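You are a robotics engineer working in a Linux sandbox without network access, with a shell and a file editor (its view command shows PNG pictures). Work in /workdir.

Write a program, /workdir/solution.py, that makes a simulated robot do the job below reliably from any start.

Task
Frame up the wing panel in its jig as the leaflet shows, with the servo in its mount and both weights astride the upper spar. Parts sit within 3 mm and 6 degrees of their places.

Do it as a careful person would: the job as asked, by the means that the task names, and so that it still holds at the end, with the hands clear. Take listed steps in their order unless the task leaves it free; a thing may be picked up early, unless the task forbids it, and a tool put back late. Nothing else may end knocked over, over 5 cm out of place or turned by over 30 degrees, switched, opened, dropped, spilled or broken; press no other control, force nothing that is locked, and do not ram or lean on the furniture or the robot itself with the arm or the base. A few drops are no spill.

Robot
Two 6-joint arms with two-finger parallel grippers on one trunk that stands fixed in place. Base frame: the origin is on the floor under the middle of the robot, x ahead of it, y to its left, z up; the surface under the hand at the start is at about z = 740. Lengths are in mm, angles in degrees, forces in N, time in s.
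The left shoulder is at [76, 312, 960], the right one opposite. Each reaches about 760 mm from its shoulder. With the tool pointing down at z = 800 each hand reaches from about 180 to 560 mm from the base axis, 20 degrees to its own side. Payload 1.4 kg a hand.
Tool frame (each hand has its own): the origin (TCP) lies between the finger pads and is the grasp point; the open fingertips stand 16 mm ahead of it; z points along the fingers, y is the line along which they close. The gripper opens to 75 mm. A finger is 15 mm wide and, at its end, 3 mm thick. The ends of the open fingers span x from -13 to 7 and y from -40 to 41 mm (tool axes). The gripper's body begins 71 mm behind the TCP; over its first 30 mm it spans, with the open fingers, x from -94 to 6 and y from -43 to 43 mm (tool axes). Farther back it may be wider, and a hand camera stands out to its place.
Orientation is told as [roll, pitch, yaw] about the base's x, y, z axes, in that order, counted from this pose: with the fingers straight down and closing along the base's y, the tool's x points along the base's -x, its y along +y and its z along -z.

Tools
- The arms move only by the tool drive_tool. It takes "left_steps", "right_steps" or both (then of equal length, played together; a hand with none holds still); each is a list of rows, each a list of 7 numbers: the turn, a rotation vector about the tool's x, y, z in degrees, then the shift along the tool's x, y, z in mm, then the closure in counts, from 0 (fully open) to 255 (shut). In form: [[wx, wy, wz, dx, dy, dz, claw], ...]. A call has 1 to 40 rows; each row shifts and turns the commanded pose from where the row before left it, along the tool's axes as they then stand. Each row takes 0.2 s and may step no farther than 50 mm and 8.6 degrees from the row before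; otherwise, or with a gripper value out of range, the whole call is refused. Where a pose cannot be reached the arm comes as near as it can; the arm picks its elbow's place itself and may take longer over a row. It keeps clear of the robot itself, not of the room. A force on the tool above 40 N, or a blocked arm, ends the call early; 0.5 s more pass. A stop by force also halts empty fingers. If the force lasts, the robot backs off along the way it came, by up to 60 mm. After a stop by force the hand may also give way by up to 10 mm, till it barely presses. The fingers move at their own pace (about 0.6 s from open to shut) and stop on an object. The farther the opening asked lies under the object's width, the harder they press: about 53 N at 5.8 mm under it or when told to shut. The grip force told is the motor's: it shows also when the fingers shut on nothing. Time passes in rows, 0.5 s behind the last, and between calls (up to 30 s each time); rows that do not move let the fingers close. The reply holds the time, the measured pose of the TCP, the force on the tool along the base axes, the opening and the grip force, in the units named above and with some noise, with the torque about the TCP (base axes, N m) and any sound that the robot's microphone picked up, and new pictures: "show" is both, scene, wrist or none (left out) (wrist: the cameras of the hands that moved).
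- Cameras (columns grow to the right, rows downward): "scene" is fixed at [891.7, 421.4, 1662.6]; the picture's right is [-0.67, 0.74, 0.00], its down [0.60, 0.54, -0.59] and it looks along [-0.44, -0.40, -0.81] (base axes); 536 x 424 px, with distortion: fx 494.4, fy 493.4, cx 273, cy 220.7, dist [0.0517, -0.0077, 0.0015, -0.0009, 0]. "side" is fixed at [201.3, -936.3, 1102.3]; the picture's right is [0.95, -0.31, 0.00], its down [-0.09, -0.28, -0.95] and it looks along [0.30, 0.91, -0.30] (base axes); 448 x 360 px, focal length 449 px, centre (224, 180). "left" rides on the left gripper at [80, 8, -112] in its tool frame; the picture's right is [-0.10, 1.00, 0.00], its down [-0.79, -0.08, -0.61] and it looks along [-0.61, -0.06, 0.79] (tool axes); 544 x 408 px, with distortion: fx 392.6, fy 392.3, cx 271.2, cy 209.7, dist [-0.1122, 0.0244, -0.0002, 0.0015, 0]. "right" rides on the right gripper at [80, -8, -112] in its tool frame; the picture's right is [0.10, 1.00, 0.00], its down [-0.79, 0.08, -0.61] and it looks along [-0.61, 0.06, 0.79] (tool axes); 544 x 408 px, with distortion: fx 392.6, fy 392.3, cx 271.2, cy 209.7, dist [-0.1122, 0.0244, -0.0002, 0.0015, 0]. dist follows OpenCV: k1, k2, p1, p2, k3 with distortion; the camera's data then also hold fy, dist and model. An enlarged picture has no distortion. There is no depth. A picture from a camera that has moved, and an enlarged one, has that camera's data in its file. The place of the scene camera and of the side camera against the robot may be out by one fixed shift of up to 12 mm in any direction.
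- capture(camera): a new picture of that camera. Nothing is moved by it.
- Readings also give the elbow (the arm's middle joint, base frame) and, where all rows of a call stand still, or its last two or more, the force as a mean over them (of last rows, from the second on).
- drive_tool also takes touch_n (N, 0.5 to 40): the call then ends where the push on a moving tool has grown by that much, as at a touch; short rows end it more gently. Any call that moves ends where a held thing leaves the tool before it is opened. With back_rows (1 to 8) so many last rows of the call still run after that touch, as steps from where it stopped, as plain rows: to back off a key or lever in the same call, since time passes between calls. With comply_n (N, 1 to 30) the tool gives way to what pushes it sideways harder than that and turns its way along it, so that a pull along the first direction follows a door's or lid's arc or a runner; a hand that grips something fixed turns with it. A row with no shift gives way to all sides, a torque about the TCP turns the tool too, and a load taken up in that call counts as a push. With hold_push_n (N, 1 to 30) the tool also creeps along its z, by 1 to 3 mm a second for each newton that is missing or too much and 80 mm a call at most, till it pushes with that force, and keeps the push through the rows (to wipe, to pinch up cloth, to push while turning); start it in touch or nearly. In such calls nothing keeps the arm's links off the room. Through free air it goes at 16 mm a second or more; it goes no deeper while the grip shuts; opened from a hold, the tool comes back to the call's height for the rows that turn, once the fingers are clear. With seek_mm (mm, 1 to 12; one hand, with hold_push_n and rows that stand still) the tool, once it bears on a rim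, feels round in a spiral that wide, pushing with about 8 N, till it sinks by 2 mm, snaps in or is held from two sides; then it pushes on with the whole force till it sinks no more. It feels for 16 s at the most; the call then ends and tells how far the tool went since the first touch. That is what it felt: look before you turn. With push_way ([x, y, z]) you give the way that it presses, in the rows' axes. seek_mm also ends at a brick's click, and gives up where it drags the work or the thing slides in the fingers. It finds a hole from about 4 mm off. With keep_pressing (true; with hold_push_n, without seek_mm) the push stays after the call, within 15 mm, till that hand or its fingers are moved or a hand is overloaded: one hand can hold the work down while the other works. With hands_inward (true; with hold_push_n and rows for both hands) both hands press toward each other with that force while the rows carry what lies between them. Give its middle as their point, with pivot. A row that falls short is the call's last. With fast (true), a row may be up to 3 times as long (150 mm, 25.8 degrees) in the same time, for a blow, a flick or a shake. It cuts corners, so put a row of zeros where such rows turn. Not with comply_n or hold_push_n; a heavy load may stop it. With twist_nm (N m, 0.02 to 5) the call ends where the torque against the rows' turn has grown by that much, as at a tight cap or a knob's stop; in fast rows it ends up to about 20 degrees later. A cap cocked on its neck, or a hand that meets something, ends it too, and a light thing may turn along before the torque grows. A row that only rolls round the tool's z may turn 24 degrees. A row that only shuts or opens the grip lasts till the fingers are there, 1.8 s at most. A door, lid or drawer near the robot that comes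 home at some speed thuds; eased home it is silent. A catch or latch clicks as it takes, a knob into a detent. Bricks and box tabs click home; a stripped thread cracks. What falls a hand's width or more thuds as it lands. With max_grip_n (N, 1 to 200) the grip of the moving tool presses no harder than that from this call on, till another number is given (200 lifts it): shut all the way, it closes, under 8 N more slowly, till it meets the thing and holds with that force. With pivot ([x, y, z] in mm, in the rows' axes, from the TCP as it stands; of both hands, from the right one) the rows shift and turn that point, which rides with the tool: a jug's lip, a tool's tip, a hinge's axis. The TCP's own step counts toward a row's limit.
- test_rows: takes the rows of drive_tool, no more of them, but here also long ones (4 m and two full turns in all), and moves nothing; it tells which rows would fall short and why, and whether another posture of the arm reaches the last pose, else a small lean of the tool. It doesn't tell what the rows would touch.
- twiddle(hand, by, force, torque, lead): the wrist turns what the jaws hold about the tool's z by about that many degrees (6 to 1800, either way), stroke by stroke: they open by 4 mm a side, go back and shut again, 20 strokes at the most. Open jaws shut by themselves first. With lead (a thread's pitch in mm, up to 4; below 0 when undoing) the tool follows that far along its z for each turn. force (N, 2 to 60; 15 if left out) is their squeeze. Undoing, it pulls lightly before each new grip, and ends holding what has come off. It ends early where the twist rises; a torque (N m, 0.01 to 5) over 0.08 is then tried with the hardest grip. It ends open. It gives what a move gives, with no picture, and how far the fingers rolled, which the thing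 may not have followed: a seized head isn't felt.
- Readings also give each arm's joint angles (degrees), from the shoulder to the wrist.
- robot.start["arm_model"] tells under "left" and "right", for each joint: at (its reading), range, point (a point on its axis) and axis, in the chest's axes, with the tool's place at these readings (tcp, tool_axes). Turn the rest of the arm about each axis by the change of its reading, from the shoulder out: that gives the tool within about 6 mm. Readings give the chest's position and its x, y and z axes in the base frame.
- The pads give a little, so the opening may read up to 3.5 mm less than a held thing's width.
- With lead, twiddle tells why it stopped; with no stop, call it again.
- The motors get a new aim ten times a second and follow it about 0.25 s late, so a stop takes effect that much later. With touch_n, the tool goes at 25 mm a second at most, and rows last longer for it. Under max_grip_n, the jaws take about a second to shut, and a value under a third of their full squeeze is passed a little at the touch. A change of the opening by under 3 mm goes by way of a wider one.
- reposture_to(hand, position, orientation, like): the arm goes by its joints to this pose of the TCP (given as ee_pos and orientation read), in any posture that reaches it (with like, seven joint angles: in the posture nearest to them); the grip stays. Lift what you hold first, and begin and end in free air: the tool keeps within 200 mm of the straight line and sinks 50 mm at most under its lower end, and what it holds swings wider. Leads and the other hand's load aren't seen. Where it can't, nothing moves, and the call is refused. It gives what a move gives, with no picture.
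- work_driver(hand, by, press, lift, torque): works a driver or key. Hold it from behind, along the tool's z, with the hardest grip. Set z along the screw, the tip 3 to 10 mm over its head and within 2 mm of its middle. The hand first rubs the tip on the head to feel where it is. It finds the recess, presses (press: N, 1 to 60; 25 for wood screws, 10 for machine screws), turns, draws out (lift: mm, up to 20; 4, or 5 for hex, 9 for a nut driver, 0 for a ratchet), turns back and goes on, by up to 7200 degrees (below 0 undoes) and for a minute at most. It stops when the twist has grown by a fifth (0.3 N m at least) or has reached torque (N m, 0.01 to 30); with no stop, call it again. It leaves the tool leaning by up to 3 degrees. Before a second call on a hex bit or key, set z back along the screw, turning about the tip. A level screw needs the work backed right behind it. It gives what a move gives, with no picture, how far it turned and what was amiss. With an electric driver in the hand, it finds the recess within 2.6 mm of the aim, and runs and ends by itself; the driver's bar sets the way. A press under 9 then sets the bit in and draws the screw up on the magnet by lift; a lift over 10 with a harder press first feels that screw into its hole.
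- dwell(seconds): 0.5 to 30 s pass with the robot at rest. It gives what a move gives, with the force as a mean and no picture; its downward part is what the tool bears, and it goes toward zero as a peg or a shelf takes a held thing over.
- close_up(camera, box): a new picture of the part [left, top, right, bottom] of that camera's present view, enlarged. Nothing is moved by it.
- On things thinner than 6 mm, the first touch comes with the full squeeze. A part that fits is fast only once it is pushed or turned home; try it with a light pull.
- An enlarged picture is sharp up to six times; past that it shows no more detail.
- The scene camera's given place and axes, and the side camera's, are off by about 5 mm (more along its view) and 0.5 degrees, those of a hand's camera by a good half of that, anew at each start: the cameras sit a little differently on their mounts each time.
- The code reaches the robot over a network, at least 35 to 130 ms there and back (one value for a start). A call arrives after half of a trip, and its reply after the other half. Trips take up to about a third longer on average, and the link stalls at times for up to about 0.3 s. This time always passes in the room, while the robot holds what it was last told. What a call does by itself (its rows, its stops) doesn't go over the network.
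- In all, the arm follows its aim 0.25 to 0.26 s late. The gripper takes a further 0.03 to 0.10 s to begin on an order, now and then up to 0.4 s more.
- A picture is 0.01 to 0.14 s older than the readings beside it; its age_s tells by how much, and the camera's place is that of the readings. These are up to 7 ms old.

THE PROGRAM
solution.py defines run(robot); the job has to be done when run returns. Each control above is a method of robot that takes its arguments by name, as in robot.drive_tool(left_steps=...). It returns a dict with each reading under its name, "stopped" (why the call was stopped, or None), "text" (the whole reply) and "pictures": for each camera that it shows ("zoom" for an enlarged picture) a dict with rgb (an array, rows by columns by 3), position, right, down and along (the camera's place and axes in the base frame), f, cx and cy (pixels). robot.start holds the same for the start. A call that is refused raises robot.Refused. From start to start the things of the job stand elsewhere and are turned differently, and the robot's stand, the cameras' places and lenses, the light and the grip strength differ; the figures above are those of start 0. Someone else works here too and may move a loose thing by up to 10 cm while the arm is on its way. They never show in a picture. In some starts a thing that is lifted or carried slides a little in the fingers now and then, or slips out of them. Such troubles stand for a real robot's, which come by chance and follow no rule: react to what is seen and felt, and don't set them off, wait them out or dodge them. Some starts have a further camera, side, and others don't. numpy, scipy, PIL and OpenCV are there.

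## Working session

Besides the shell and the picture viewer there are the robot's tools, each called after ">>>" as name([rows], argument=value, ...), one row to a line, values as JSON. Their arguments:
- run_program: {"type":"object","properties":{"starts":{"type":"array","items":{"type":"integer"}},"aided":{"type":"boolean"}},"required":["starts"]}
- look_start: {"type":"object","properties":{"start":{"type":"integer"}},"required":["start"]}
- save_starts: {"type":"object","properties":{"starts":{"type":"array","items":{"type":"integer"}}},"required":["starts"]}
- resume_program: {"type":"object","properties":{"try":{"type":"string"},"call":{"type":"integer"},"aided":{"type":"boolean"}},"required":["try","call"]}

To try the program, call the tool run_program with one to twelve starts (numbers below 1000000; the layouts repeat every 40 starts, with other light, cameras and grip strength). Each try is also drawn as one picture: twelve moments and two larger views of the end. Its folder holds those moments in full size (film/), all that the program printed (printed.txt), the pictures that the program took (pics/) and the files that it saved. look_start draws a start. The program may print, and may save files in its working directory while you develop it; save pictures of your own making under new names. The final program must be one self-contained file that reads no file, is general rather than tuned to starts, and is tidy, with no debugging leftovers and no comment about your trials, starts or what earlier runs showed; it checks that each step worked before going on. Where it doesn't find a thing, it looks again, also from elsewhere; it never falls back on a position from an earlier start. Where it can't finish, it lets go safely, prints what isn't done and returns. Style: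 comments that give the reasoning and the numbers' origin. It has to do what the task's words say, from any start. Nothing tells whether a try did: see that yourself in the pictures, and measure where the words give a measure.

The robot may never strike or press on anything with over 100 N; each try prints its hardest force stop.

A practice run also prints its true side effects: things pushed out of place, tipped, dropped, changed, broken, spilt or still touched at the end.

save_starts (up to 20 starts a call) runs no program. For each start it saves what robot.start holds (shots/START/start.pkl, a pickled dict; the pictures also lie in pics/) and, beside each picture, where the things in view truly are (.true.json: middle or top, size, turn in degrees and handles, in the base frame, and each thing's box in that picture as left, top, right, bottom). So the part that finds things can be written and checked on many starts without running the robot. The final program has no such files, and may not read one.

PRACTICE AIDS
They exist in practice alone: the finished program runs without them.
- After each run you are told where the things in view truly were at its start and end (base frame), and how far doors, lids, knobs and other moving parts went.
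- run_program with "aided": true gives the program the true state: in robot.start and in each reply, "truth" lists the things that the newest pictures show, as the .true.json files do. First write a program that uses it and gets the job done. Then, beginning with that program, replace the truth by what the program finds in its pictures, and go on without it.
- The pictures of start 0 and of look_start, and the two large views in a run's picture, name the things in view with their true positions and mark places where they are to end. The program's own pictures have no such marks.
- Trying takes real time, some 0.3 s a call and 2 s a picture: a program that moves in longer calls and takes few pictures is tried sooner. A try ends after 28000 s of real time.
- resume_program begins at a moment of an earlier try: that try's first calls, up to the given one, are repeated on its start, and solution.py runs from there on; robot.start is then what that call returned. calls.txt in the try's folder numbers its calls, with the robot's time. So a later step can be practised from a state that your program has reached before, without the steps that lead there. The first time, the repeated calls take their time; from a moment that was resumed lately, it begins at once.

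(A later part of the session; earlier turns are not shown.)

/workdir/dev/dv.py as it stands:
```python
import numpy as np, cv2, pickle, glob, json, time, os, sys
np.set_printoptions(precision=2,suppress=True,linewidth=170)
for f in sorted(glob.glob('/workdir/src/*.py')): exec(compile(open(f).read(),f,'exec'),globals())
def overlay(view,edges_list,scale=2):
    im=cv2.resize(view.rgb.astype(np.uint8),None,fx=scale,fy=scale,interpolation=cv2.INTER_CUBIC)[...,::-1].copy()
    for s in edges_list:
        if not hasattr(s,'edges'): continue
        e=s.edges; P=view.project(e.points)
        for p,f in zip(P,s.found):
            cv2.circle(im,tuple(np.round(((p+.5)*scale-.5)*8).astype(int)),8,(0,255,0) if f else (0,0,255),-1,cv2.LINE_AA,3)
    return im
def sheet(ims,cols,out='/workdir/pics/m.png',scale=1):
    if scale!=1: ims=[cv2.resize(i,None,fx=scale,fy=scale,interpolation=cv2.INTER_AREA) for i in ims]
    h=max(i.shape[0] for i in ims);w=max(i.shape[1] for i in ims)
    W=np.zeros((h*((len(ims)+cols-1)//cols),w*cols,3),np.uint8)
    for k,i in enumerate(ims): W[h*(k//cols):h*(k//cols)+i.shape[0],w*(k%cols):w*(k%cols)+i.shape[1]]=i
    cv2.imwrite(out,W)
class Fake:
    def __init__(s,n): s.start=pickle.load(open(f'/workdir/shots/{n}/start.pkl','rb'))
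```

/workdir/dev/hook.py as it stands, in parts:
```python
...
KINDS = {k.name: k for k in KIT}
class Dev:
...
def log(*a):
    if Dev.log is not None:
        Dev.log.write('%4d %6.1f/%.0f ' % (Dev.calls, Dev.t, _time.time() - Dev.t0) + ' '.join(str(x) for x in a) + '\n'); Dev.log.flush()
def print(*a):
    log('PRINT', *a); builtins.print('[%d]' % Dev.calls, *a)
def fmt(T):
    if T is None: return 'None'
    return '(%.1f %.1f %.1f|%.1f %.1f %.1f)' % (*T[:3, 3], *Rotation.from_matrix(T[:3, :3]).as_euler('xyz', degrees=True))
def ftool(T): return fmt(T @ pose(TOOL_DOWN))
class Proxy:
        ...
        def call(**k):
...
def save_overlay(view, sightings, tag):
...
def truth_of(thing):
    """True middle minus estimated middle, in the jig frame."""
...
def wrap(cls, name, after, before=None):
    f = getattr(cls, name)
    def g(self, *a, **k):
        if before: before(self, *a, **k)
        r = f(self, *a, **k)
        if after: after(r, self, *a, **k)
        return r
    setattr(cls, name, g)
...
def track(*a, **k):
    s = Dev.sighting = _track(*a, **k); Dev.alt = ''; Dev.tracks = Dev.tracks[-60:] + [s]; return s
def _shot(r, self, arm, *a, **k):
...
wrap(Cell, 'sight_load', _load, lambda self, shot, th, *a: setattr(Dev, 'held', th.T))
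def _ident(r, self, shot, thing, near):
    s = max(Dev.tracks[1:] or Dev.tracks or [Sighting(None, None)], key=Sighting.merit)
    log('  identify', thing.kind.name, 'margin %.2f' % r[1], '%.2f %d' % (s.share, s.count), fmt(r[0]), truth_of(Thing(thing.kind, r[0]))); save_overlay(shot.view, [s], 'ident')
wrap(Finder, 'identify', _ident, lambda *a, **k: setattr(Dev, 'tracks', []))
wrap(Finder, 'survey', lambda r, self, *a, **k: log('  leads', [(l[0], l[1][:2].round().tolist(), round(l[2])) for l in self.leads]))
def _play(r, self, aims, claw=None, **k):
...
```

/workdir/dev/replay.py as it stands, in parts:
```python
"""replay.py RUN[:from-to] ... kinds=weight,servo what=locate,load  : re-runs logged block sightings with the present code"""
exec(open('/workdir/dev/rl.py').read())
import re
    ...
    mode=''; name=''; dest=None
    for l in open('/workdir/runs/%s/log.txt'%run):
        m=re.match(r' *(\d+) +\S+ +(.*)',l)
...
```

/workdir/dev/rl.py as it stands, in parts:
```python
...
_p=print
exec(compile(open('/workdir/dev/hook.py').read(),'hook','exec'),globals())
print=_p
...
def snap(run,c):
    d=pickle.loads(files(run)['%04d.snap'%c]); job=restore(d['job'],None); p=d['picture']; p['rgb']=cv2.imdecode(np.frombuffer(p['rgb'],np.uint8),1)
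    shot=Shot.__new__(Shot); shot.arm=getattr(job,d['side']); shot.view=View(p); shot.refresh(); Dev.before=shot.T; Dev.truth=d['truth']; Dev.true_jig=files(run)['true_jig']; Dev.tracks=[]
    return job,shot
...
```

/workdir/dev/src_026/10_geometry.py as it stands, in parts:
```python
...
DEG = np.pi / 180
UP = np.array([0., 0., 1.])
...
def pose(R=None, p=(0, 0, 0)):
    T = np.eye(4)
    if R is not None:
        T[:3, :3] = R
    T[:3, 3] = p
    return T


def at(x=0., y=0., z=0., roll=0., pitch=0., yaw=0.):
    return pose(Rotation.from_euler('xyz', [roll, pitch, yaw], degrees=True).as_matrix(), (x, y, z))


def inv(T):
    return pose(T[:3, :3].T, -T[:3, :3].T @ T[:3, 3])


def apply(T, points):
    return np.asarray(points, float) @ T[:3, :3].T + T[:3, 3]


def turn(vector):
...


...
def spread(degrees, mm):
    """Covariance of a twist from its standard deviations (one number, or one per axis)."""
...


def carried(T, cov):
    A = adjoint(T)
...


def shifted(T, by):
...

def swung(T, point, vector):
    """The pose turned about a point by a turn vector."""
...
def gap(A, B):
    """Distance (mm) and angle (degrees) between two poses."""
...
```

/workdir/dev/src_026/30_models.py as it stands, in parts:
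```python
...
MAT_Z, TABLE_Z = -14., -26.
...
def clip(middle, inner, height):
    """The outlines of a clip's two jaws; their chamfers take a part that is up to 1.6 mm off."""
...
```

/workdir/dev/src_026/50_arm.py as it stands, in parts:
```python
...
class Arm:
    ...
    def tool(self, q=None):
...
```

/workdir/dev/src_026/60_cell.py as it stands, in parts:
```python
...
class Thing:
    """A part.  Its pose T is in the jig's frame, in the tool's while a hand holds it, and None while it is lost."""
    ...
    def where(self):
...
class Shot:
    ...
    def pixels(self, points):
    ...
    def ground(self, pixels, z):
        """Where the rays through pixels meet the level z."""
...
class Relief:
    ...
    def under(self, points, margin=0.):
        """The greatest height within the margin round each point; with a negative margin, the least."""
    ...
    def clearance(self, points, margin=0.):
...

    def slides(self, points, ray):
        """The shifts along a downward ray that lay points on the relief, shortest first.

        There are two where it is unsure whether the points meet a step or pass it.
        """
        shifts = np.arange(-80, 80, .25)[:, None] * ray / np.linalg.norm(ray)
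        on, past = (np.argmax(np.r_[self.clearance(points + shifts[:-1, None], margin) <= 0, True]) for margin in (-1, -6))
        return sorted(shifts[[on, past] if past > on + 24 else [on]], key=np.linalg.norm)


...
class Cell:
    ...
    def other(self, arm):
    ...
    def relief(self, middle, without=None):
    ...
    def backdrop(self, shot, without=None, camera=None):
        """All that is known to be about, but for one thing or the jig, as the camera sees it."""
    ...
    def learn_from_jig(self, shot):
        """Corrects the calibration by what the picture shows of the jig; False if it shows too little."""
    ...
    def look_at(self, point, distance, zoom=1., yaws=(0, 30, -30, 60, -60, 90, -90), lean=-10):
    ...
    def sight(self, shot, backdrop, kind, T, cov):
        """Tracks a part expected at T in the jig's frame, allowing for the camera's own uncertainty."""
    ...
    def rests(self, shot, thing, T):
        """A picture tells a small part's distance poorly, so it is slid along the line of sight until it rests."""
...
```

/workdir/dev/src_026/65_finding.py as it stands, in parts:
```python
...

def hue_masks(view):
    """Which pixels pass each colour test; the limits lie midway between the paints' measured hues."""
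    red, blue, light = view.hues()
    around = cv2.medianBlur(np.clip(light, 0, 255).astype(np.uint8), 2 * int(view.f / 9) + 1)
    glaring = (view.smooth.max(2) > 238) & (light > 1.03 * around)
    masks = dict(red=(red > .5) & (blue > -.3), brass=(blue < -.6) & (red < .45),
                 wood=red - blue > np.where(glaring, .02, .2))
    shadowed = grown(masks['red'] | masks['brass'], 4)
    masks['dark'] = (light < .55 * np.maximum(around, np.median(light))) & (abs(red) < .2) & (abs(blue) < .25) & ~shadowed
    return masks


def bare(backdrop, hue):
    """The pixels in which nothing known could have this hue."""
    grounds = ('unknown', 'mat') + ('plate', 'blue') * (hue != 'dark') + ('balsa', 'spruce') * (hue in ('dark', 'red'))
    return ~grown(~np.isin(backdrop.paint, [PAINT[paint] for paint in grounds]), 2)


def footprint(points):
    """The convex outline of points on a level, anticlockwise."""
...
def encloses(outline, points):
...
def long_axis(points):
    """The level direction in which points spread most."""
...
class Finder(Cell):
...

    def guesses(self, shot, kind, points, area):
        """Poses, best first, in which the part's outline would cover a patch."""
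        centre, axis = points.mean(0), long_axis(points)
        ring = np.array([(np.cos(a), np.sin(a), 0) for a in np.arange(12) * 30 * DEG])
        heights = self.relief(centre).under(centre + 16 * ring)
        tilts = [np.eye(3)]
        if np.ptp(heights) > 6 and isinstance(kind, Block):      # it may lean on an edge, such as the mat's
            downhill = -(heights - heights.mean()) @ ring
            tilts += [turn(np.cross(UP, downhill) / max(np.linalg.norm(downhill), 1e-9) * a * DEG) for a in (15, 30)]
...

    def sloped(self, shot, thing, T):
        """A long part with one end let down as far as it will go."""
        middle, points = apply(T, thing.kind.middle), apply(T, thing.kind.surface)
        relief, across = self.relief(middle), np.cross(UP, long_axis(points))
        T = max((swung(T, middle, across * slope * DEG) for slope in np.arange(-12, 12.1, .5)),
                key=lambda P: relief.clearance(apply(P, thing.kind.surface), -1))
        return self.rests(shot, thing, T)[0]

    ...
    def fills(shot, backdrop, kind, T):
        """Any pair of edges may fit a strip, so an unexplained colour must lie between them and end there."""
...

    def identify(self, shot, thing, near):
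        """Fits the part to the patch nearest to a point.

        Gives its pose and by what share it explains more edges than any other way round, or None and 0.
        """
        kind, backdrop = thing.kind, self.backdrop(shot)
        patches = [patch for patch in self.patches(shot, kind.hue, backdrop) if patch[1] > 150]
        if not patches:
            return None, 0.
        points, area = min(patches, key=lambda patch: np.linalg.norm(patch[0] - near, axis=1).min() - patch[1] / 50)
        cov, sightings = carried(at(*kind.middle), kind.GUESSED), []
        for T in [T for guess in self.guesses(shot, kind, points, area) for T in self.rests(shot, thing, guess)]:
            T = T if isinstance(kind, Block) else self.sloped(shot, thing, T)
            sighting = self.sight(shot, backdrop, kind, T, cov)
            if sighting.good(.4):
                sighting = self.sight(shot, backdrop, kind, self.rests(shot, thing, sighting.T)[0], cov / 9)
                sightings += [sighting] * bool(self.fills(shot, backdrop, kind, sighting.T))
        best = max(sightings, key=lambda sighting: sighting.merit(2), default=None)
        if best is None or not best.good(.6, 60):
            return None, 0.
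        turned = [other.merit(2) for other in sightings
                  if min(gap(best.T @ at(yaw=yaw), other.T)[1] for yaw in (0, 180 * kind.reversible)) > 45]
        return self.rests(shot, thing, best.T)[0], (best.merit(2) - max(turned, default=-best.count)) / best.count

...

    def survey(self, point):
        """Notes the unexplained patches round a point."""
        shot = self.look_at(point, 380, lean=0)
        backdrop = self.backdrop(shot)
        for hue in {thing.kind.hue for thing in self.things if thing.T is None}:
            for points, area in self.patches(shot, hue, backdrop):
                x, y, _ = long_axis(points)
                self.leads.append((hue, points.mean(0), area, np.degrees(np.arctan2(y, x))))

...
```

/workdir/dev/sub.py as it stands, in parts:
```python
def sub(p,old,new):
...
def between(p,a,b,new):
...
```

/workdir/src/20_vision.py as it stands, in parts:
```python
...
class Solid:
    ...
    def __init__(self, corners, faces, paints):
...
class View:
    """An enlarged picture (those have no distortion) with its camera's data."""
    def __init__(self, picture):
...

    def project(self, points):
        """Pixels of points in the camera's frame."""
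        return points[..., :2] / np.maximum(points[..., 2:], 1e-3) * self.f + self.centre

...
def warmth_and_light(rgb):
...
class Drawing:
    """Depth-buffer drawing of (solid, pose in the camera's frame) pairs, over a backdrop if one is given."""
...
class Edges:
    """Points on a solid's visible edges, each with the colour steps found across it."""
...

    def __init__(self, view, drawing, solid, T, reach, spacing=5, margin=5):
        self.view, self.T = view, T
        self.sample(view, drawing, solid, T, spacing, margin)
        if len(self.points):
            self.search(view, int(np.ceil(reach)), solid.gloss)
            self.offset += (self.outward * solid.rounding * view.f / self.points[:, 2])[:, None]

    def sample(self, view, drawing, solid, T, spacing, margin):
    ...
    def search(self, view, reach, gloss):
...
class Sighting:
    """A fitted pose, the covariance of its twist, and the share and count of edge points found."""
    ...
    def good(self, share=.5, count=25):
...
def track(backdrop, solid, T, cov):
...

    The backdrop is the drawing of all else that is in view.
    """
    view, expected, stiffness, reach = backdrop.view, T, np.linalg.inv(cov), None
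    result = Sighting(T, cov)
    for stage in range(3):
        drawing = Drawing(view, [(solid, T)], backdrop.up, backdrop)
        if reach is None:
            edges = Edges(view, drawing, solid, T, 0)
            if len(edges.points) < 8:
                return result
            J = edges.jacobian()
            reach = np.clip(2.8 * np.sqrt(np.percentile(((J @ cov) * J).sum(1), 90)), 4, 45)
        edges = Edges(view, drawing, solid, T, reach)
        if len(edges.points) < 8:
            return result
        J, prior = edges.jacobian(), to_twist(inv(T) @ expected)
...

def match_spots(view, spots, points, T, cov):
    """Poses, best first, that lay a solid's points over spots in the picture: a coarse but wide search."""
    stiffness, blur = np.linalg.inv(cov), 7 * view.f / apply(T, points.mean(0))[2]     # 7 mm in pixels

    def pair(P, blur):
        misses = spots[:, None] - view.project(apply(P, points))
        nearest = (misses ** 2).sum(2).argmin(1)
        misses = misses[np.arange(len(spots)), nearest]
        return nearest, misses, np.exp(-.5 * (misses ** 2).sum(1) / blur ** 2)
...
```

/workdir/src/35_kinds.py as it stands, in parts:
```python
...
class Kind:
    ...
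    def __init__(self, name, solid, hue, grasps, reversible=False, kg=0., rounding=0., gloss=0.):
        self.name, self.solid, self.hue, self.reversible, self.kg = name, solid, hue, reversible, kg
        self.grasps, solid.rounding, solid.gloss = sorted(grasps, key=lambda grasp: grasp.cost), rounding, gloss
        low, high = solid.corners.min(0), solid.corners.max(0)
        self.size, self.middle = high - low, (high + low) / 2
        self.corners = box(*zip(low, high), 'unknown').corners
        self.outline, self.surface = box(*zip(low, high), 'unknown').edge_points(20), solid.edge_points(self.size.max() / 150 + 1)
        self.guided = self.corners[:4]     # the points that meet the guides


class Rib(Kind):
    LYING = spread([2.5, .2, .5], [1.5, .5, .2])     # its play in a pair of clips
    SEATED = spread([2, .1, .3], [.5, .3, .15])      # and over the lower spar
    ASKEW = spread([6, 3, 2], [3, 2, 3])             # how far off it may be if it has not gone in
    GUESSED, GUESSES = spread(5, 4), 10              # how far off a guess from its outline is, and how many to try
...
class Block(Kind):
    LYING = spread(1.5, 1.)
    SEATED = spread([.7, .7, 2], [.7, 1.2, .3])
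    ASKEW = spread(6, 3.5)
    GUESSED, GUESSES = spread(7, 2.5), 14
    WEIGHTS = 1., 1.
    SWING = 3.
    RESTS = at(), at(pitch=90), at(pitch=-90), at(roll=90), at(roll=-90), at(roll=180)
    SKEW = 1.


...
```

View /workdir/pics/m.png

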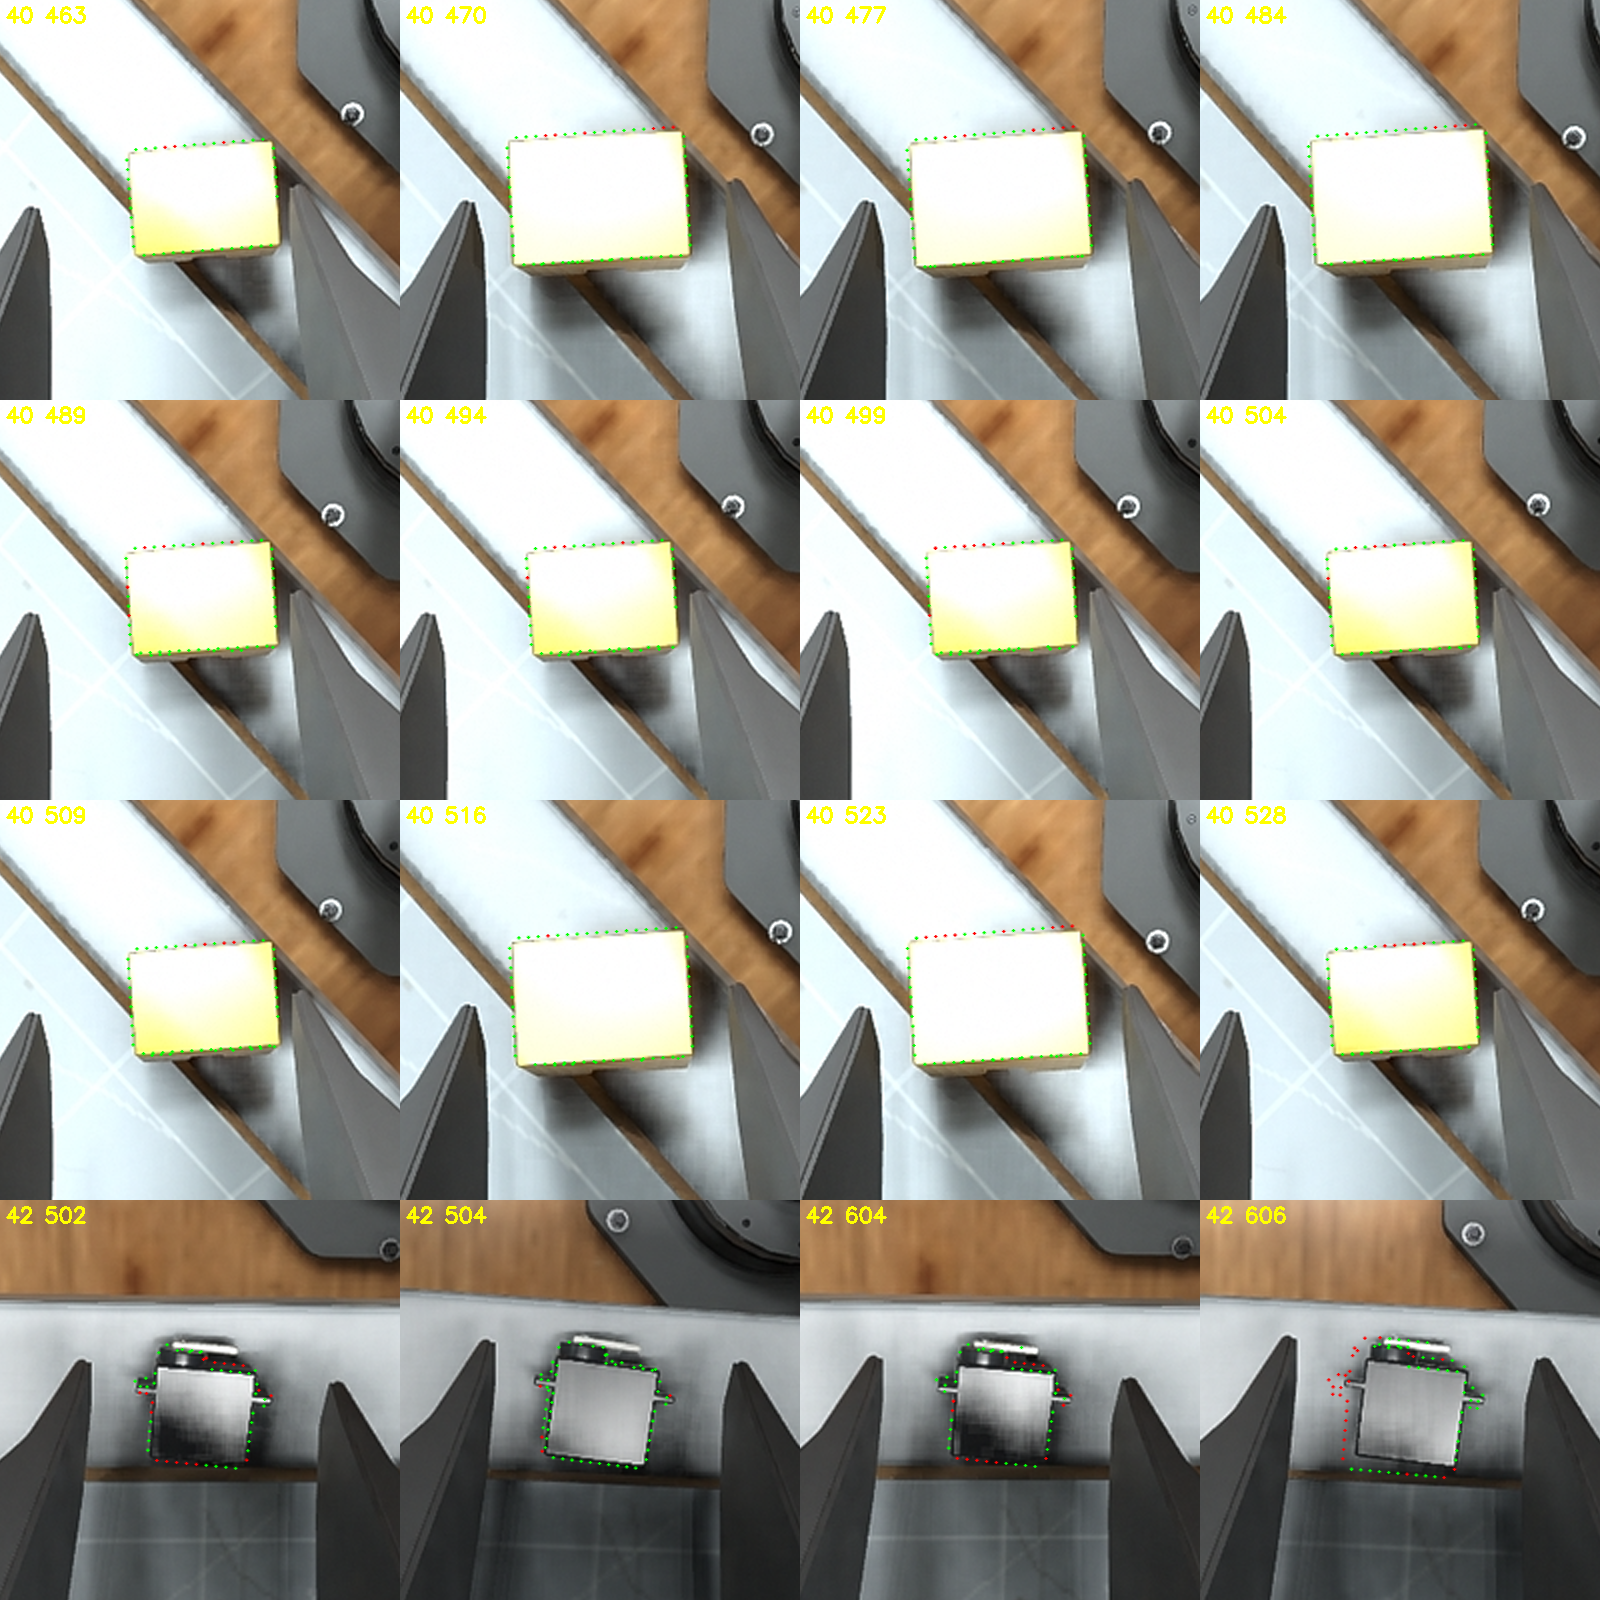

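```bash
cd /workdir; python3 - <<'E'
exec(open('/workdir/dev/sub.py').read())
sub('20_vision.py','''    def __init__(self, view, drawing, solid, T, reach, spacing=5, margin=5):
        self.view, self.T = view, T
        self.sample(view, drawing, solid, T, spacing, margin)
        if len(self.points):
''','''    def __init__(self, view, drawing, solid, T, reach=0, spacing=5, margin=5):
        self.view, self.T = view, T
        self.sample(view, drawing, solid, T, spacing, margin)
        if reach and len(self.points):
''')
sub('20_vision.py',"edges = Edges(view, drawing, solid, T, 0)","edges = Edges(view, drawing, solid, T)")
sub('20_vision.py','''def match_spots(''','''def edge_maps(look):
    """For each of 8 directions, how clearly the (warmth, light) picture steps that way at each pixel."""
    dx, dy = (cv2.Sobel((look / (.25, .6)).astype(np.float32), -1, *way) / 4 for way in ((1, 0), (0, 1)))
    doubled = ((dx + 1j * dy) ** 2).sum(2)      # doubling the angle drops the step's sign
    size = np.sqrt(abs(doubled))
    return np.array([np.clip(size / .6, 0, 1) * np.maximum(np.cos(np.angle(doubled) - k * np.pi / 4), 0) ** 2
                     for k in range(8)], np.float32)


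def sweep(backdrop, solid, poses, coloured):
    """Slides the solid across the picture from each of some poses that share a middle: a coarse but wide search.

    Gives (score, pose) pairs.  Edges count unless the backdrop explains them, and so do coloured pixels inside.
    """
    view, middle = backdrop.view, apply(poses[0], (solid.corners.min(0) + solid.corners.max(0)) / 2)
    half, reach, per_mm = 40, 45, 1.3      # pixels of the reduced picture: room for the solid, and for sliding it
    scale, centre, size = per_mm * middle[2] / view.f, view.project(middle), 2 * (half + reach) + 1

    def reduced(image):
        image = cv2.GaussianBlur(image.astype(np.float32), (0, 0), .4 / scale)
        return cv2.warpAffine(image, np.c_[np.eye(2) * scale, half + reach - centre * scale], (size, size),
                              borderMode=cv2.BORDER_REPLICATE)

    seen, known = edge_maps(warmth_and_light(reduced(view.rgb))), edge_maps(reduced(backdrop.looks[backdrop.face]))
    maps = [cv2.GaussianBlur(cv2.dilate(new * (1 - .7 * cv2.dilate(old, np.ones((7, 7)))), np.ones((3, 3))), (0, 0), .8)
            for new, old in zip(seen, known)]
    windows = np.lib.stride_tricks.sliding_window_view(np.array(maps + [reduced(coloured)]), (2 * reach + 1,) * 2, (1, 2))
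    small, scored = view.resized(2 * half + 1, scale, centre), []
    for T in poses:
        drawing = Drawing(small, [(solid, T)], backdrop.up)
        edges = Edges(small, drawing, solid, T, spacing=3)
        way = np.round(np.arctan2(edges.across[:, 1], edges.across[:, 0]) / np.pi * 8).astype(int) % 8
        column, row = edges.pixels.round().astype(int).T
        score = (windows[way, row, column] - .55).sum(0)
        row, column = 5 * np.array(np.nonzero(drawing.face[::5, ::5]))
        score += .5 * (windows[8, row, column] - .3).sum(0)
        best = np.array(np.unravel_index(score.argmax(), score.shape)[::-1]) - reach
        scored.append((score.max(), shifted(T, np.r_[best / per_mm, 0])))
    return scored


def match_spots(''')
sub('20_vision.py','''    def project(self, points):''','''    def resized(self, size, scale, middle):
        """A blank square view that is scaled about a pixel of this one."""
        cx, cy = (self.centre - middle) * scale + size // 2
        return View(dict(rgb=np.zeros((size, size, 3)), f=self.f * scale, cx=cx, cy=cy, position=self.told[:3, 3],
                         right=self.told[:3, 0], down=self.told[:3, 1], along=self.told[:3, 2]))

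    def project(self, points):''')
sub('60_cell.py','''    def slides(self, points, ray):''','''    def settled(self, kind, T):
        """A block's pose after it has been rocked, by 10 degrees at most, to where it lies lowest."""
        def dropped(P):
            return shifted(P, -UP * self.clearance(apply(P, kind.surface), -1))

        middle, ways = apply(T, kind.middle), np.array([(x, y, 0) for x in (0, -1, 1) for y in (0, -1, 1)])
        for step in 4, 3, 1.5, 1, .5:
            T = min((swung(T, middle, way * step * DEG) for way in ways), key=lambda P: apply(dropped(P), kind.middle)[2])
        return dropped(T)

    def slides(self, points, ray):''')
between('65_finding.py','    def guesses(self','    def sloped(','''    def outline_guesses(self, shot, thing, backdrop, near):
        """(score, pose) pairs in which a long part's outline would cover the patch nearest to a point."""
        kind, patches = thing.kind, [patch for patch in self.patches(shot, thing.kind.hue, backdrop) if patch[1] > 150]
        if not patches:
            return []
        points, area = min(patches, key=lambda patch: np.linalg.norm(patch[0] - near, axis=1).min() - patch[1] / 50)
        centre, axis = points.mean(0), long_axis(points)
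        level = np.median(self.relief(centre).under(centre + 16 * RING))
        slope = np.degrees(np.arctan2(axis[1], axis[0])) + 90 * isinstance(kind, Strip)
        spots, scored = kind.solid.corners - kind.middle, []
        for rest, yaw in product(kind.RESTS, (slope, slope + 180)[:2 - kind.reversible]):
            R = (at(yaw=yaw) @ rest)[:3, :3]
            middle = shot.ground(shot.pixels(centre), level - (spots @ R[2]).min())
            outline = footprint(shot.ground(shot.pixels(middle + spots @ R.T), centre[2]))
            size = cv2.contourArea(outline.astype(np.float32))
            along, reach = points @ axis, outline @ axis[:2]
            # A patch may be cut short or joined to another, so the part may lie at either end of it.
            ends = along.min() - reach.min(), along.max() - reach.max()
            for shift in (np.mean(ends), *(ends if abs(ends[0] - ends[1]) > 12 else ())):
                inside = encloses(outline, points - shift * axis).mean() * area
                scored.append((inside / (area + size - inside), pose(R, middle + shift * axis) @ at(*-kind.middle)))
        return scored

    def swept_guesses(self, shot, thing, backdrop, near):
        """(score, pose) pairs for a block near a point, on any of its faces, and leaning where there is a step."""
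        kind, heights = thing.kind, self.relief(near).under(near + 24 * RING)
        downhill = -(heights - heights.mean()) @ RING
        axis = np.cross(UP, downhill) / max(np.linalg.norm(downhill), 1e-9)
        leans = (0, 13, 26, 39) if np.ptp(heights) > 6 else (0,)
        middle = shot.ground(shot.pixels(near), np.median(heights) + kind.size.min() / 2)
        poses = [inv(shot.T) @ pose(turn(axis * lean * DEG), middle) @ at(yaw=yaw) @ rest @ at(*-kind.middle)
                 for rest in kind.RESTS for lean in leans for yaw in range(0, 360 // (1 + kind.reversible), 10)]
        coloured = hue_masks(shot.view)[kind.hue] & bare(backdrop, kind.hue)
        return [(score, shot.T @ T) for score, T in sweep(backdrop, kind.solid, poses, coloured)]

    def guesses(self, shot, thing, backdrop, near):
        """The best few resting poses that differ from each other."""
        kind, distinct = thing.kind, []
        scored = (self.swept_guesses if isinstance(kind, Block) else self.outline_guesses)(shot, thing, backdrop, near)
        for _, T in sorted(scored, key=lambda item: -item[0]):
            if len(distinct) < kind.GUESSES and all(kind.differ(T, other, 8, 20) for other in distinct):
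                distinct.append(T)
        rested = [T for guess in distinct for T in self.rests(shot, thing, guess)]
        return rested if isinstance(kind, Block) else [self.sloped(shot, thing, T) for T in rested]

''')
between('65_finding.py','    def identify(self','    def survey(','''    def candidates(self, shot, thing, backdrop, near):
        """The poses near a point in which the part fits this picture fairly."""
        kind, found = thing.kind, []
        cov = carried(at(*kind.middle), kind.GUESSED)
        for T in self.guesses(shot, thing, backdrop, near):
            sighting = self.sight(shot, backdrop, kind, T, cov)
            if sighting.good(.4):
                sighting = self.sight(shot, backdrop, kind, self.rests(shot, thing, sighting.T)[0], cov / 9)
                if self.fills(shot, backdrop, kind, sighting.T):
                    found.append(self.rests(shot, thing, sighting.T)[0])
        return found

    def identify(self, looks, thing, poses):
        """Of some poses, the one that fits some (shot, backdrop) pairs best, or None; and whether that is beyond doubt."""
        kind, rated = thing.kind, []
        for T in poses:
            sightings = [self.sight(*look, kind, T, carried(at(*kind.middle), kind.GUESSED / 9)) for look in looks]
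            shot, best = max(zip(looks, sightings), key=lambda pair: pair[1].merit(2))
            rated.append((sum(sighting.merit(2) for sighting in sightings), best, shot[0]))
        merit, best, shot = max(rated, key=lambda item: item[0], default=(0, Sighting(None, None), None))
        if not best.good(.6, 60):
            return None, False
        rival = max([other[0] for other in rated if kind.differ(best.T, other[1].T, np.inf, 45)], default=0)
        return self.rests(shot, thing, best.T)[0], best.good(.8) and merit - rival > .25 * best.count

    def inspect(self, thing, lead):
        """Looks closely at a patch, and from further sides while it is unsure how the part lies."""
        _, point, _, slope = lead
        looks, poses = [], []
        for side in range(3):
            if isinstance(thing.kind, Strip):      # the strip is to run across the picture
                yaws = slope % 180 - 90 + np.array([0, 180, -180, 20, -20] if side != 1 else [180, -180, 30, -30])
                shot = self.look_at(point, 300, 1, yaws, (-10, -10, -35)[side])
            else:
                yaws = (0, 30, -30, 60, -60, 90, -90) if side == 0 else np.array([75, 100, 50, -75, -100]) * (-1) ** side
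                shot = self.look_at(point, 220, 2.2 if isinstance(thing.kind, Block) else 1.3, yaws)
            looks.append((shot, self.backdrop(shot)))
            poses += self.candidates(shot, thing, looks[-1][1], point)
            T, sure = self.identify(looks, thing, poses)
            if T is not None:
                aimed, point = point, apply(T, thing.kind.middle)
                if sure and np.linalg.norm((point - aimed)[:2]) < 40:
                    break
            elif side == 1 and not poses:
                break
        thing.T = T
        return T is not None

''')
sub('65_finding.py','''

def hue_masks(''','''RING = np.array([(np.cos(a), np.sin(a), 0) for a in np.arange(12) * 30 * DEG])


def hue_masks(''')
sub('65_finding.py',"brass=(blue < -.6) & (red < .45),","brass=(blue < np.where(glaring, -.04, -.6)) & (red < .45),")
sub('65_finding.py',"""grounds = ('unknown', 'mat') + ('plate', 'blue') * (hue != 'dark')""","""grounds = ('unknown', 'mat') + ('plate', 'blue', 'robot') * (hue != 'dark')""")
sub('35_kinds.py','''        self.guided = self.corners[:4]     # the points that meet the guides
''','''        self.guided = self.corners[:4]     # the points that meet the guides

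    def differ(self, A, B, mm, degrees):
        """Whether two poses of such a part are further apart than this."""
        return (np.linalg.norm(apply(A, self.middle) - apply(B, self.middle)) > mm
                or min(gap(A @ at(yaw=yaw), B)[1] for yaw in {0, 180 * self.reversible}) > degrees)
''')
sub('35_kinds.py',"GUESSED, GUESSES = spread(7, 2.5), 14","GUESSED, GUESSES = spread(6, 1.5), 10")
E
python3 - <<'E'
s=open('/workdir/dev/hook.py').read()
a=s.index('def _ident'); b=s.index("wrap(Finder, 'survey'")
s=s[:a]+'''def _ident(r, self, looks, thing, poses):
    shot = looks[-1][0]; mine = [s for s in Dev.tracks if hasattr(s, 'edges') and s.edges.view is shot.view and (r[0] is None or not thing.kind.differ(s.T, r[0], 15, 20))]
    s = max(mine or [Sighting(None, None)], key=Sighting.merit)
    log('  identify', thing.kind.name, 'margin', r[1], len(looks), len(poses), '%.2f %d' % (s.share, s.count), fmt(r[0]), truth_of(Thing(thing.kind, r[0]))); save_overlay(shot.view, [s], 'ident'); Dev.sighting = s
wrap(Finder, 'identify', _ident, lambda *a, **k: setattr(Dev, 'tracks', []))
'''+s[b:]
s=s.replace("Dev.tracks[-60:]","Dev.tracks[-200:]")
open('/workdir/dev/hook.py','w').write(s)
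E
cat > dev/tident.py <<'E'
"""tident.py RUN | RUN:call[+call]:kindprefix ... [all=1]: identification again; only calls that show something unless all"""
exec(open('/workdir/dev/rl.py').read())
import re
ims=[]; opt=dict(a.split('=') for a in sys.argv[1:] if '=' in a)
for run in [a for a in sys.argv[1:] if '=' not in a]:
    if ':' in run: run,c,k=run.split(':'); todo=[([int(x) for x in c.split('+')],[n for n in KINDS if n.startswith(k)][0],'')]
    else: todo=[([int(m[1])],m[2],m[4].split('TRUE')[0]) for l in open('/workdir/runs/%s/log.txt'%run) for m in [re.match(r' *(\d+) .* identify (.*?) (True|False|margin)(.*)',l)] if m and (('None' in m[4])==('none' in opt)) and m[2].split()[0] in opt.get('kinds',m[2])]
    for cs,name,old in todo[:int(opt.get('n',99))]:
        looks,poses=[],[]; t=time.time()
        for c in cs:
            job,shot=snap(run,c); shot.sees_jig=job.learn_from_jig(shot); th=Thing(KINDS[name]); job.things.append(th)
            near=shot.ground(np.array([shot.view.width/2,shot.view.height*(.5 if shot.view.f>450 else .26)]),MAT_Z+7)
            looks.append((shot,job.backdrop(shot))); poses+=job.candidates(shot,th,looks[-1][1],near)
            T,m=job.identify(looks,th,poses); s=Dev.sighting
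        same=''
        if '(' in old and T is not None: same='SAME' if not th.kind.differ(T,at(*[float(x) for x in re.split(r'[ |]',old.split('(')[1].split(')')[0])]),3,6) else 'DIFF'
        th.T=T; print(run[-2:],cs,name,same,fmt(T),'sure' if m else 'unsure',len(poses),'%.2f %d'%(s.share,s.count),'%.1fs'%(time.time()-t),old if same!='SAME' else '')
        if same!='SAME' and (T is not None or 'none' not in opt): im=overlay(shot.view,[s],1); cv2.putText(im,'%s %d'%(run[-2:],c),(5,22),0,.7,(0,255,255),2); ims.append(im)
if ims: sheet(ims[:16],4,scale=.75)
E
python3 dev/tident.py 026_start41:488:wei 026_start41:493:wei 026_start41:672:wei 026_start41:677:wei 026_start41:488+493:wei 026_start50:463:ser 026_start50:465:ser 026_start50:463+465:ser 026_start51:388:wei 026_start51:377:mou 026_start42:600:ser 026_start42:602:ser 026_start41:277:lead 026_start41:277+279:lead 026_start41:300+302:lead
```

```text
41 [488] weight  (-213.7 58.7 -18.7|-0.0 -22.7 17.7) sure 11 1.00 99 2.3s 
41 [493] weight  (-213.7 51.5 -18.8|-0.4 -23.5 17.5) sure 10 0.99 136 2.0s 
41 [672] weight  (-215.7 57.9 -19.5|-1.1 -19.5 17.0) sure 10 1.00 104 2.0s 
41 [677] weight  None unsure 8 0.54 76 1.8s 
41 [488, 493] weight  (-213.7 51.4 -18.9|-0.6 -23.4 17.5) sure 21 1.00 141 4.7s 
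50 [463] servo  (-190.9 -78.1 -13.9|-0.6 -0.8 -150.7) sure 10 0.85 138 3.8s 
50 [465] servo  None unsure 2 0.55 63 3.6s 
50 [463, 465] servo  (-190.4 -77.9 -13.9|-1.3 -0.5 -151.5) sure 12 0.83 173 8.0s 
51 [388] weight  (-227.6 142.2 -13.2|-88.8 0.1 64.2) sure 10 0.95 152 2.5s 
51 [377] mount  None unsure 2 0.43 77 2.1s 
42 [600] servo  (-206.5 -100.9 -19.4|-24.0 -80.0 18.2) sure 7 0.83 104 2.9s 
42 [602] servo  (-203.9 -101.6 -19.9|67.2 -88.7 -71.5) sure 10 0.80 103 4.3s 
41 [277] leading edge  (73.1 -504.1 -25.7|-0.0 -3.7 -76.4) unsure 2 0.67 145 0.7s 
41 [277, 279] leading edge  (73.0 -503.6 -25.3|0.2 -2.4 -76.2) unsure 8 0.61 127 2.8s 
41 [300, 302] leading edge  (74.4 -502.0 -25.8|0.1 -0.5 103.4) unsure 4 0.62 153 1.8s 
```

View /workdir/pics/m.png

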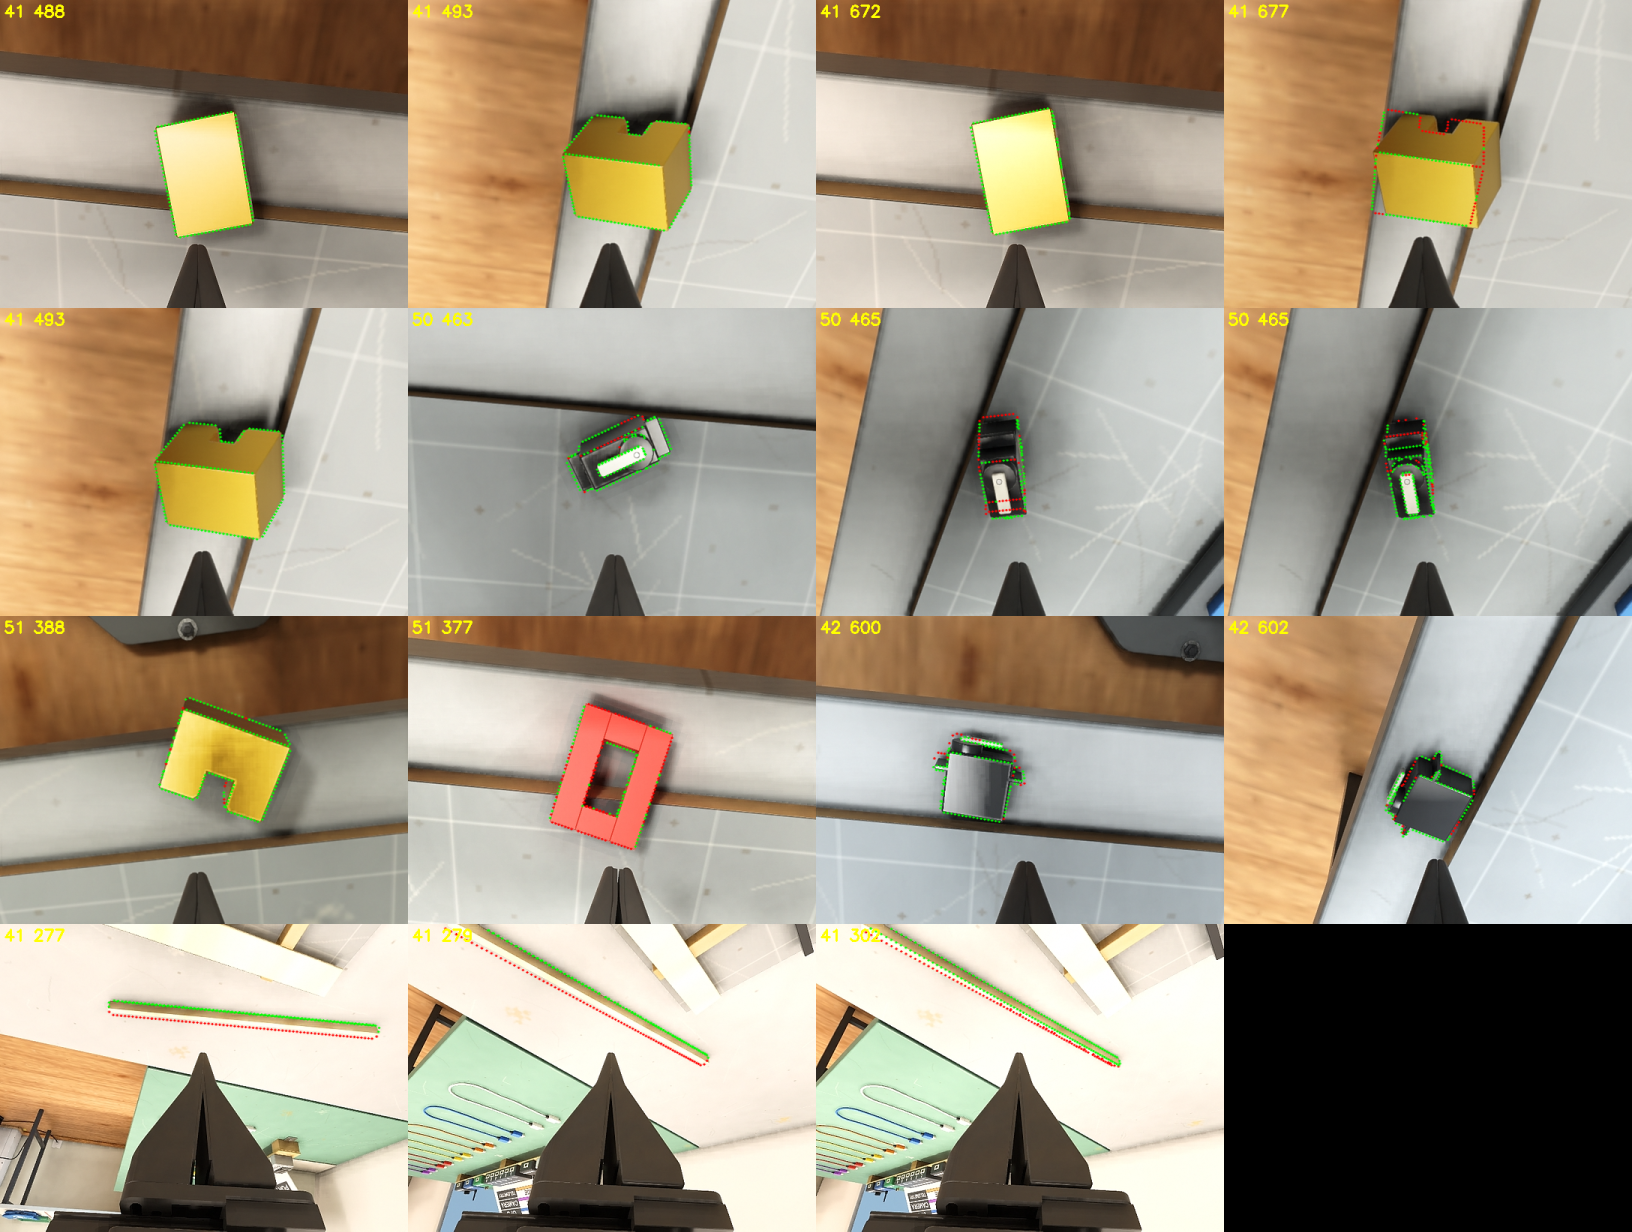

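```bash
cd /workdir; cat > dev/tsweep.py <<'E'
exec(open('/workdir/dev/rl.py').read())
for run,c,name,true in [('026_start41',677,'weight',at(-213.7,51.5,-18.8,-.4,-23.5,17.5)),('026_start50',465,'servo',at(-190.9,-78.1,-13.9,0,0,-150.7)),('026_start51',377,'mount',at(-207.3,8.8,-17.7,-24.8,-6,78.1))]:
    job,shot=snap(run,c); shot.sees_jig=job.learn_from_jig(shot); th=Thing(KINDS[name]); job.things.append(th); k=th.kind
    near=shot.ground(np.array([shot.view.width/2,shot.view.height*.5]),MAT_Z+7); b=job.backdrop(shot)
    print(run,c,'near',near,'jig',shot.sees_jig,'cam sd',np.sqrt(np.diag(shot.cov))[3:])
    sc=sorted(job.swept_guesses(shot,th,b,near),key=lambda i:-i[0])
    for r,(s,T) in enumerate(sc):
        ang=min(gap(T@at(yaw=y),true)[1] for y in {0,180*k.reversible})
        if r<4 or ang<11: print('  ',r,'%.1f'%s,fmt(T),'angle %.0f'%ang, [fmt(x) for x in job.rests(shot,th,T)] if ang<11 else '')
    for T in job.guesses(shot,th,b,near)[:3]:
        s=job.sight(shot,b,k,T,carried(at(*k.middle),k.GUESSED)); print('   guess',fmt(T),'->',fmt(s.T),'%.2f %d'%(s.share,s.count),job.fills(shot,b,k,s.T))
    s=job.sight(shot,b,k,true,carried(at(*k.middle),k.GUESSED)); print('   true ->',fmt(s.T),'%.2f %d'%(s.share,s.count),job.fills(shot,b,k,s.T))
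E
python3 dev/tsweep.py
```

```text
026_start41 677 near [-224.62   55.82   -7.  ] jig False cam sd [0.81 1.07 0.85]
   0 33.0 (-223.3 48.6 -22.0|0.0 0.0 0.0) angle 29 
   1 29.7 (-222.5 48.7 -22.0|-0.0 0.0 10.0) angle 25 
   2 27.9 (-228.2 36.8 -11.4|-90.0 90.0 0.0) angle 120 
   3 27.8 (-215.2 49.8 -11.4|-0.0 -90.0 0.0) angle 68 
   guess (-222.8 46.0 -26.0|0.0 0.0 0.0) -> (-222.7 48.2 -24.3|3.5 -3.0 2.0) 0.54 75 True
   guess (-228.5 38.8 -8.2|-90.0 90.0 0.0) -> (-228.1 39.9 -11.0|-21.5 83.8 70.5) 0.53 66 True
   guess (-215.5 51.8 -8.2|-0.0 -90.0 0.0) -> (-215.6 53.6 -8.9|109.4 -83.3 -107.5) 0.47 66 True
   true -> (-214.6 52.0 -18.8|-0.4 -22.9 17.0) 1.00 139 True
026_start50 465 near [-184.73  -76.35   -7.  ] jig False cam sd [1.19 0.76 1.03]
   0 39.9 (-188.8 -80.7 -19.0|0.0 0.0 -150.0) angle 1 ['(-189.8 -77.7 -14.1|0.0 0.0 -150.0)']
   1 33.7 (-189.5 -80.9 -18.9|-0.0 0.0 30.0) angle 179 
   2 27.8 (-189.9 -80.0 6.7|-180.0 0.0 -150.0) angle 180 
   3 26.8 (-194.6 -71.5 -2.7|-90.0 -0.0 -150.0) angle 90 
   7 22.8 (-189.6 -81.0 -18.9|0.0 0.0 -160.0) angle 9 ['(-190.5 -78.0 -14.1|0.0 0.0 -160.0)']
   9 22.4 (-189.5 -81.0 -18.9|0.0 0.0 -140.0) angle 11 ['(-190.5 -78.0 -14.1|0.0 0.0 -140.0)']
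   guess (-189.8 -77.7 -14.1|0.0 0.0 -150.0) -> (-190.2 -78.9 -15.4|-1.3 -0.7 -151.3) 0.85 171 False
   guess (-190.4 -78.0 -14.1|-0.0 0.0 30.0) -> (-190.1 -78.5 -15.2|1.9 0.1 28.2) 0.72 110 False
   guess (-191.1 -76.4 12.6|-180.0 0.0 -150.0) -> (-189.3 -77.5 13.1|175.7 -3.4 -154.1) 0.52 66 False
   true -> (-190.2 -78.7 -15.2|-1.4 -0.4 -151.4) 0.84 164 False
026_start51 377 near [-215.05    9.25   -7.  ] jig False cam sd [0.72 0.96 0.75]
   0 64.4 (-206.2 9.2 -24.4|-12.8 -2.2 80.3) angle 13 
   1 62.2 (-204.4 9.3 -23.5|-25.7 -4.4 81.0) angle 3 ['(-206.9 9.0 -17.8|-25.7 -4.4 81.0)']
   2 57.3 (-207.4 9.3 -12.8|167.2 -2.2 80.3) angle 168 
   3 57.0 (-202.1 9.4 -21.9|-38.6 -6.3 82.2) angle 14 
   7 50.3 (-203.8 9.3 -23.1|-24.6 -8.6 71.9) angle 7 ['(-206.5 9.1 -16.9|-24.6 -8.6 71.9)']
   guess (-209.6 8.9 -16.7|-12.8 -2.2 80.3) -> (-206.5 9.4 -18.7|-23.6 -8.0 78.9) 0.40 63 True
   guess (-210.7 9.0 -5.5|167.2 -2.2 80.3) -> (-211.3 8.7 -6.8|165.0 -7.7 78.7) 0.39 94 True
   guess (-205.6 9.1 -14.2|-38.6 -6.3 82.2) -> (-207.1 9.2 -17.2|-24.6 -7.3 78.5) 0.32 56 True
   true -> (-207.0 9.3 -17.5|-23.9 -7.5 78.8) 0.27 47 True<sys>:0: UserWarning: Gimbal lock detected. Setting third angle to zero since it is not possible to uniquely determine all angles.
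```

```bash
cd /workdir; cat > dev/t1.py <<'E'
exec(open('/workdir/dev/rl.py').read())
run,c,name,true='026_start51',377,'mount',at(-207.3,8.8,-17.7,-24.8,-6,78.1)
job,shot=snap(run,c); shot.sees_jig=job.learn_from_jig(shot); k=KINDS[name]; b=job.backdrop(shot)
print(fmt(shot.T), ftool(shot.arm.tool()), shot.arm.q)
for mm in (1.5,3,6):
    s=job.sight(shot,b,k,true,carried(at(*k.middle),spread(6,mm))); print('   true ->',fmt(s.T),'%.2f %d'%(s.share,s.count))
im=overlay(shot.view,[s],3)[200:1000,500:1200]; cv2.imwrite('/workdir/pics/m.png',im)
E
python3 dev/t1.py; grep -E '^ *(37[3-9]) ' runs/026_start51/log.txt | grep -E 'look' | cut -c1-170; grep -E '^ *(48[6-9]|49[0-4]) ' runs/026_start41/log.txt | grep -E 'look' | cut -c1-170
```

```text
(-303.0 1.1 198.9|141.9 -0.3 95.8) (-217.4 9.5 83.9|0.0 -0.1 -0.3) [ 38.65  15.54 117.75  47.97  86.29  39.1 ]
   true -> (-207.0 9.3 -17.5|-23.9 -7.5 78.8) 0.27 47
   true -> (-207.2 9.2 -17.2|-24.7 -7.5 78.9) 0.30 52
   true -> (-207.2 9.2 -17.2|-24.6 -7.5 78.9) 0.31 55
 375  758.7/1924   look r jig True 0.84 299 tipshift [ 1.4 -0.  -0.3] tool (-229.3 102.8 224.9|0.2 -0.3 0.1)
 377  762.6/1931   look r jig False 0.00 0 tipshift [0. 0. 0.] tool (-217.4 9.5 83.9|0.0 -0.1 -0.3)
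 379  769.9/1944   look r jig False 0.00 0 tipshift [0. 0. 0.] tool (-214.3 15.8 85.1|0.3 0.4 -75.1)
 486 1050.5/2367   look r jig True 0.95 453 tipshift [-0.2 -0.4  1.5] tool (-231.9 -118.7 227.7|0.3 -0.5 0.1)
 488 1053.8/2373   look r jig False 0.00 0 tipshift [0. 0. 0.] tool (-229.0 52.7 81.4|-0.2 0.1 0.2)
 491 1064.4/2385   look r jig True 0.97 588 tipshift [ 1.3 -0.5  0.3] tool (-148.7 -402.4 169.4|-0.3 -40.1 43.2)
 493 1070.9/2393   look l jig False 0.00 0 tipshift [0. 0. 0.] tool (-229.5 72.7 82.3|-0.2 -9.6 -74.8)
```

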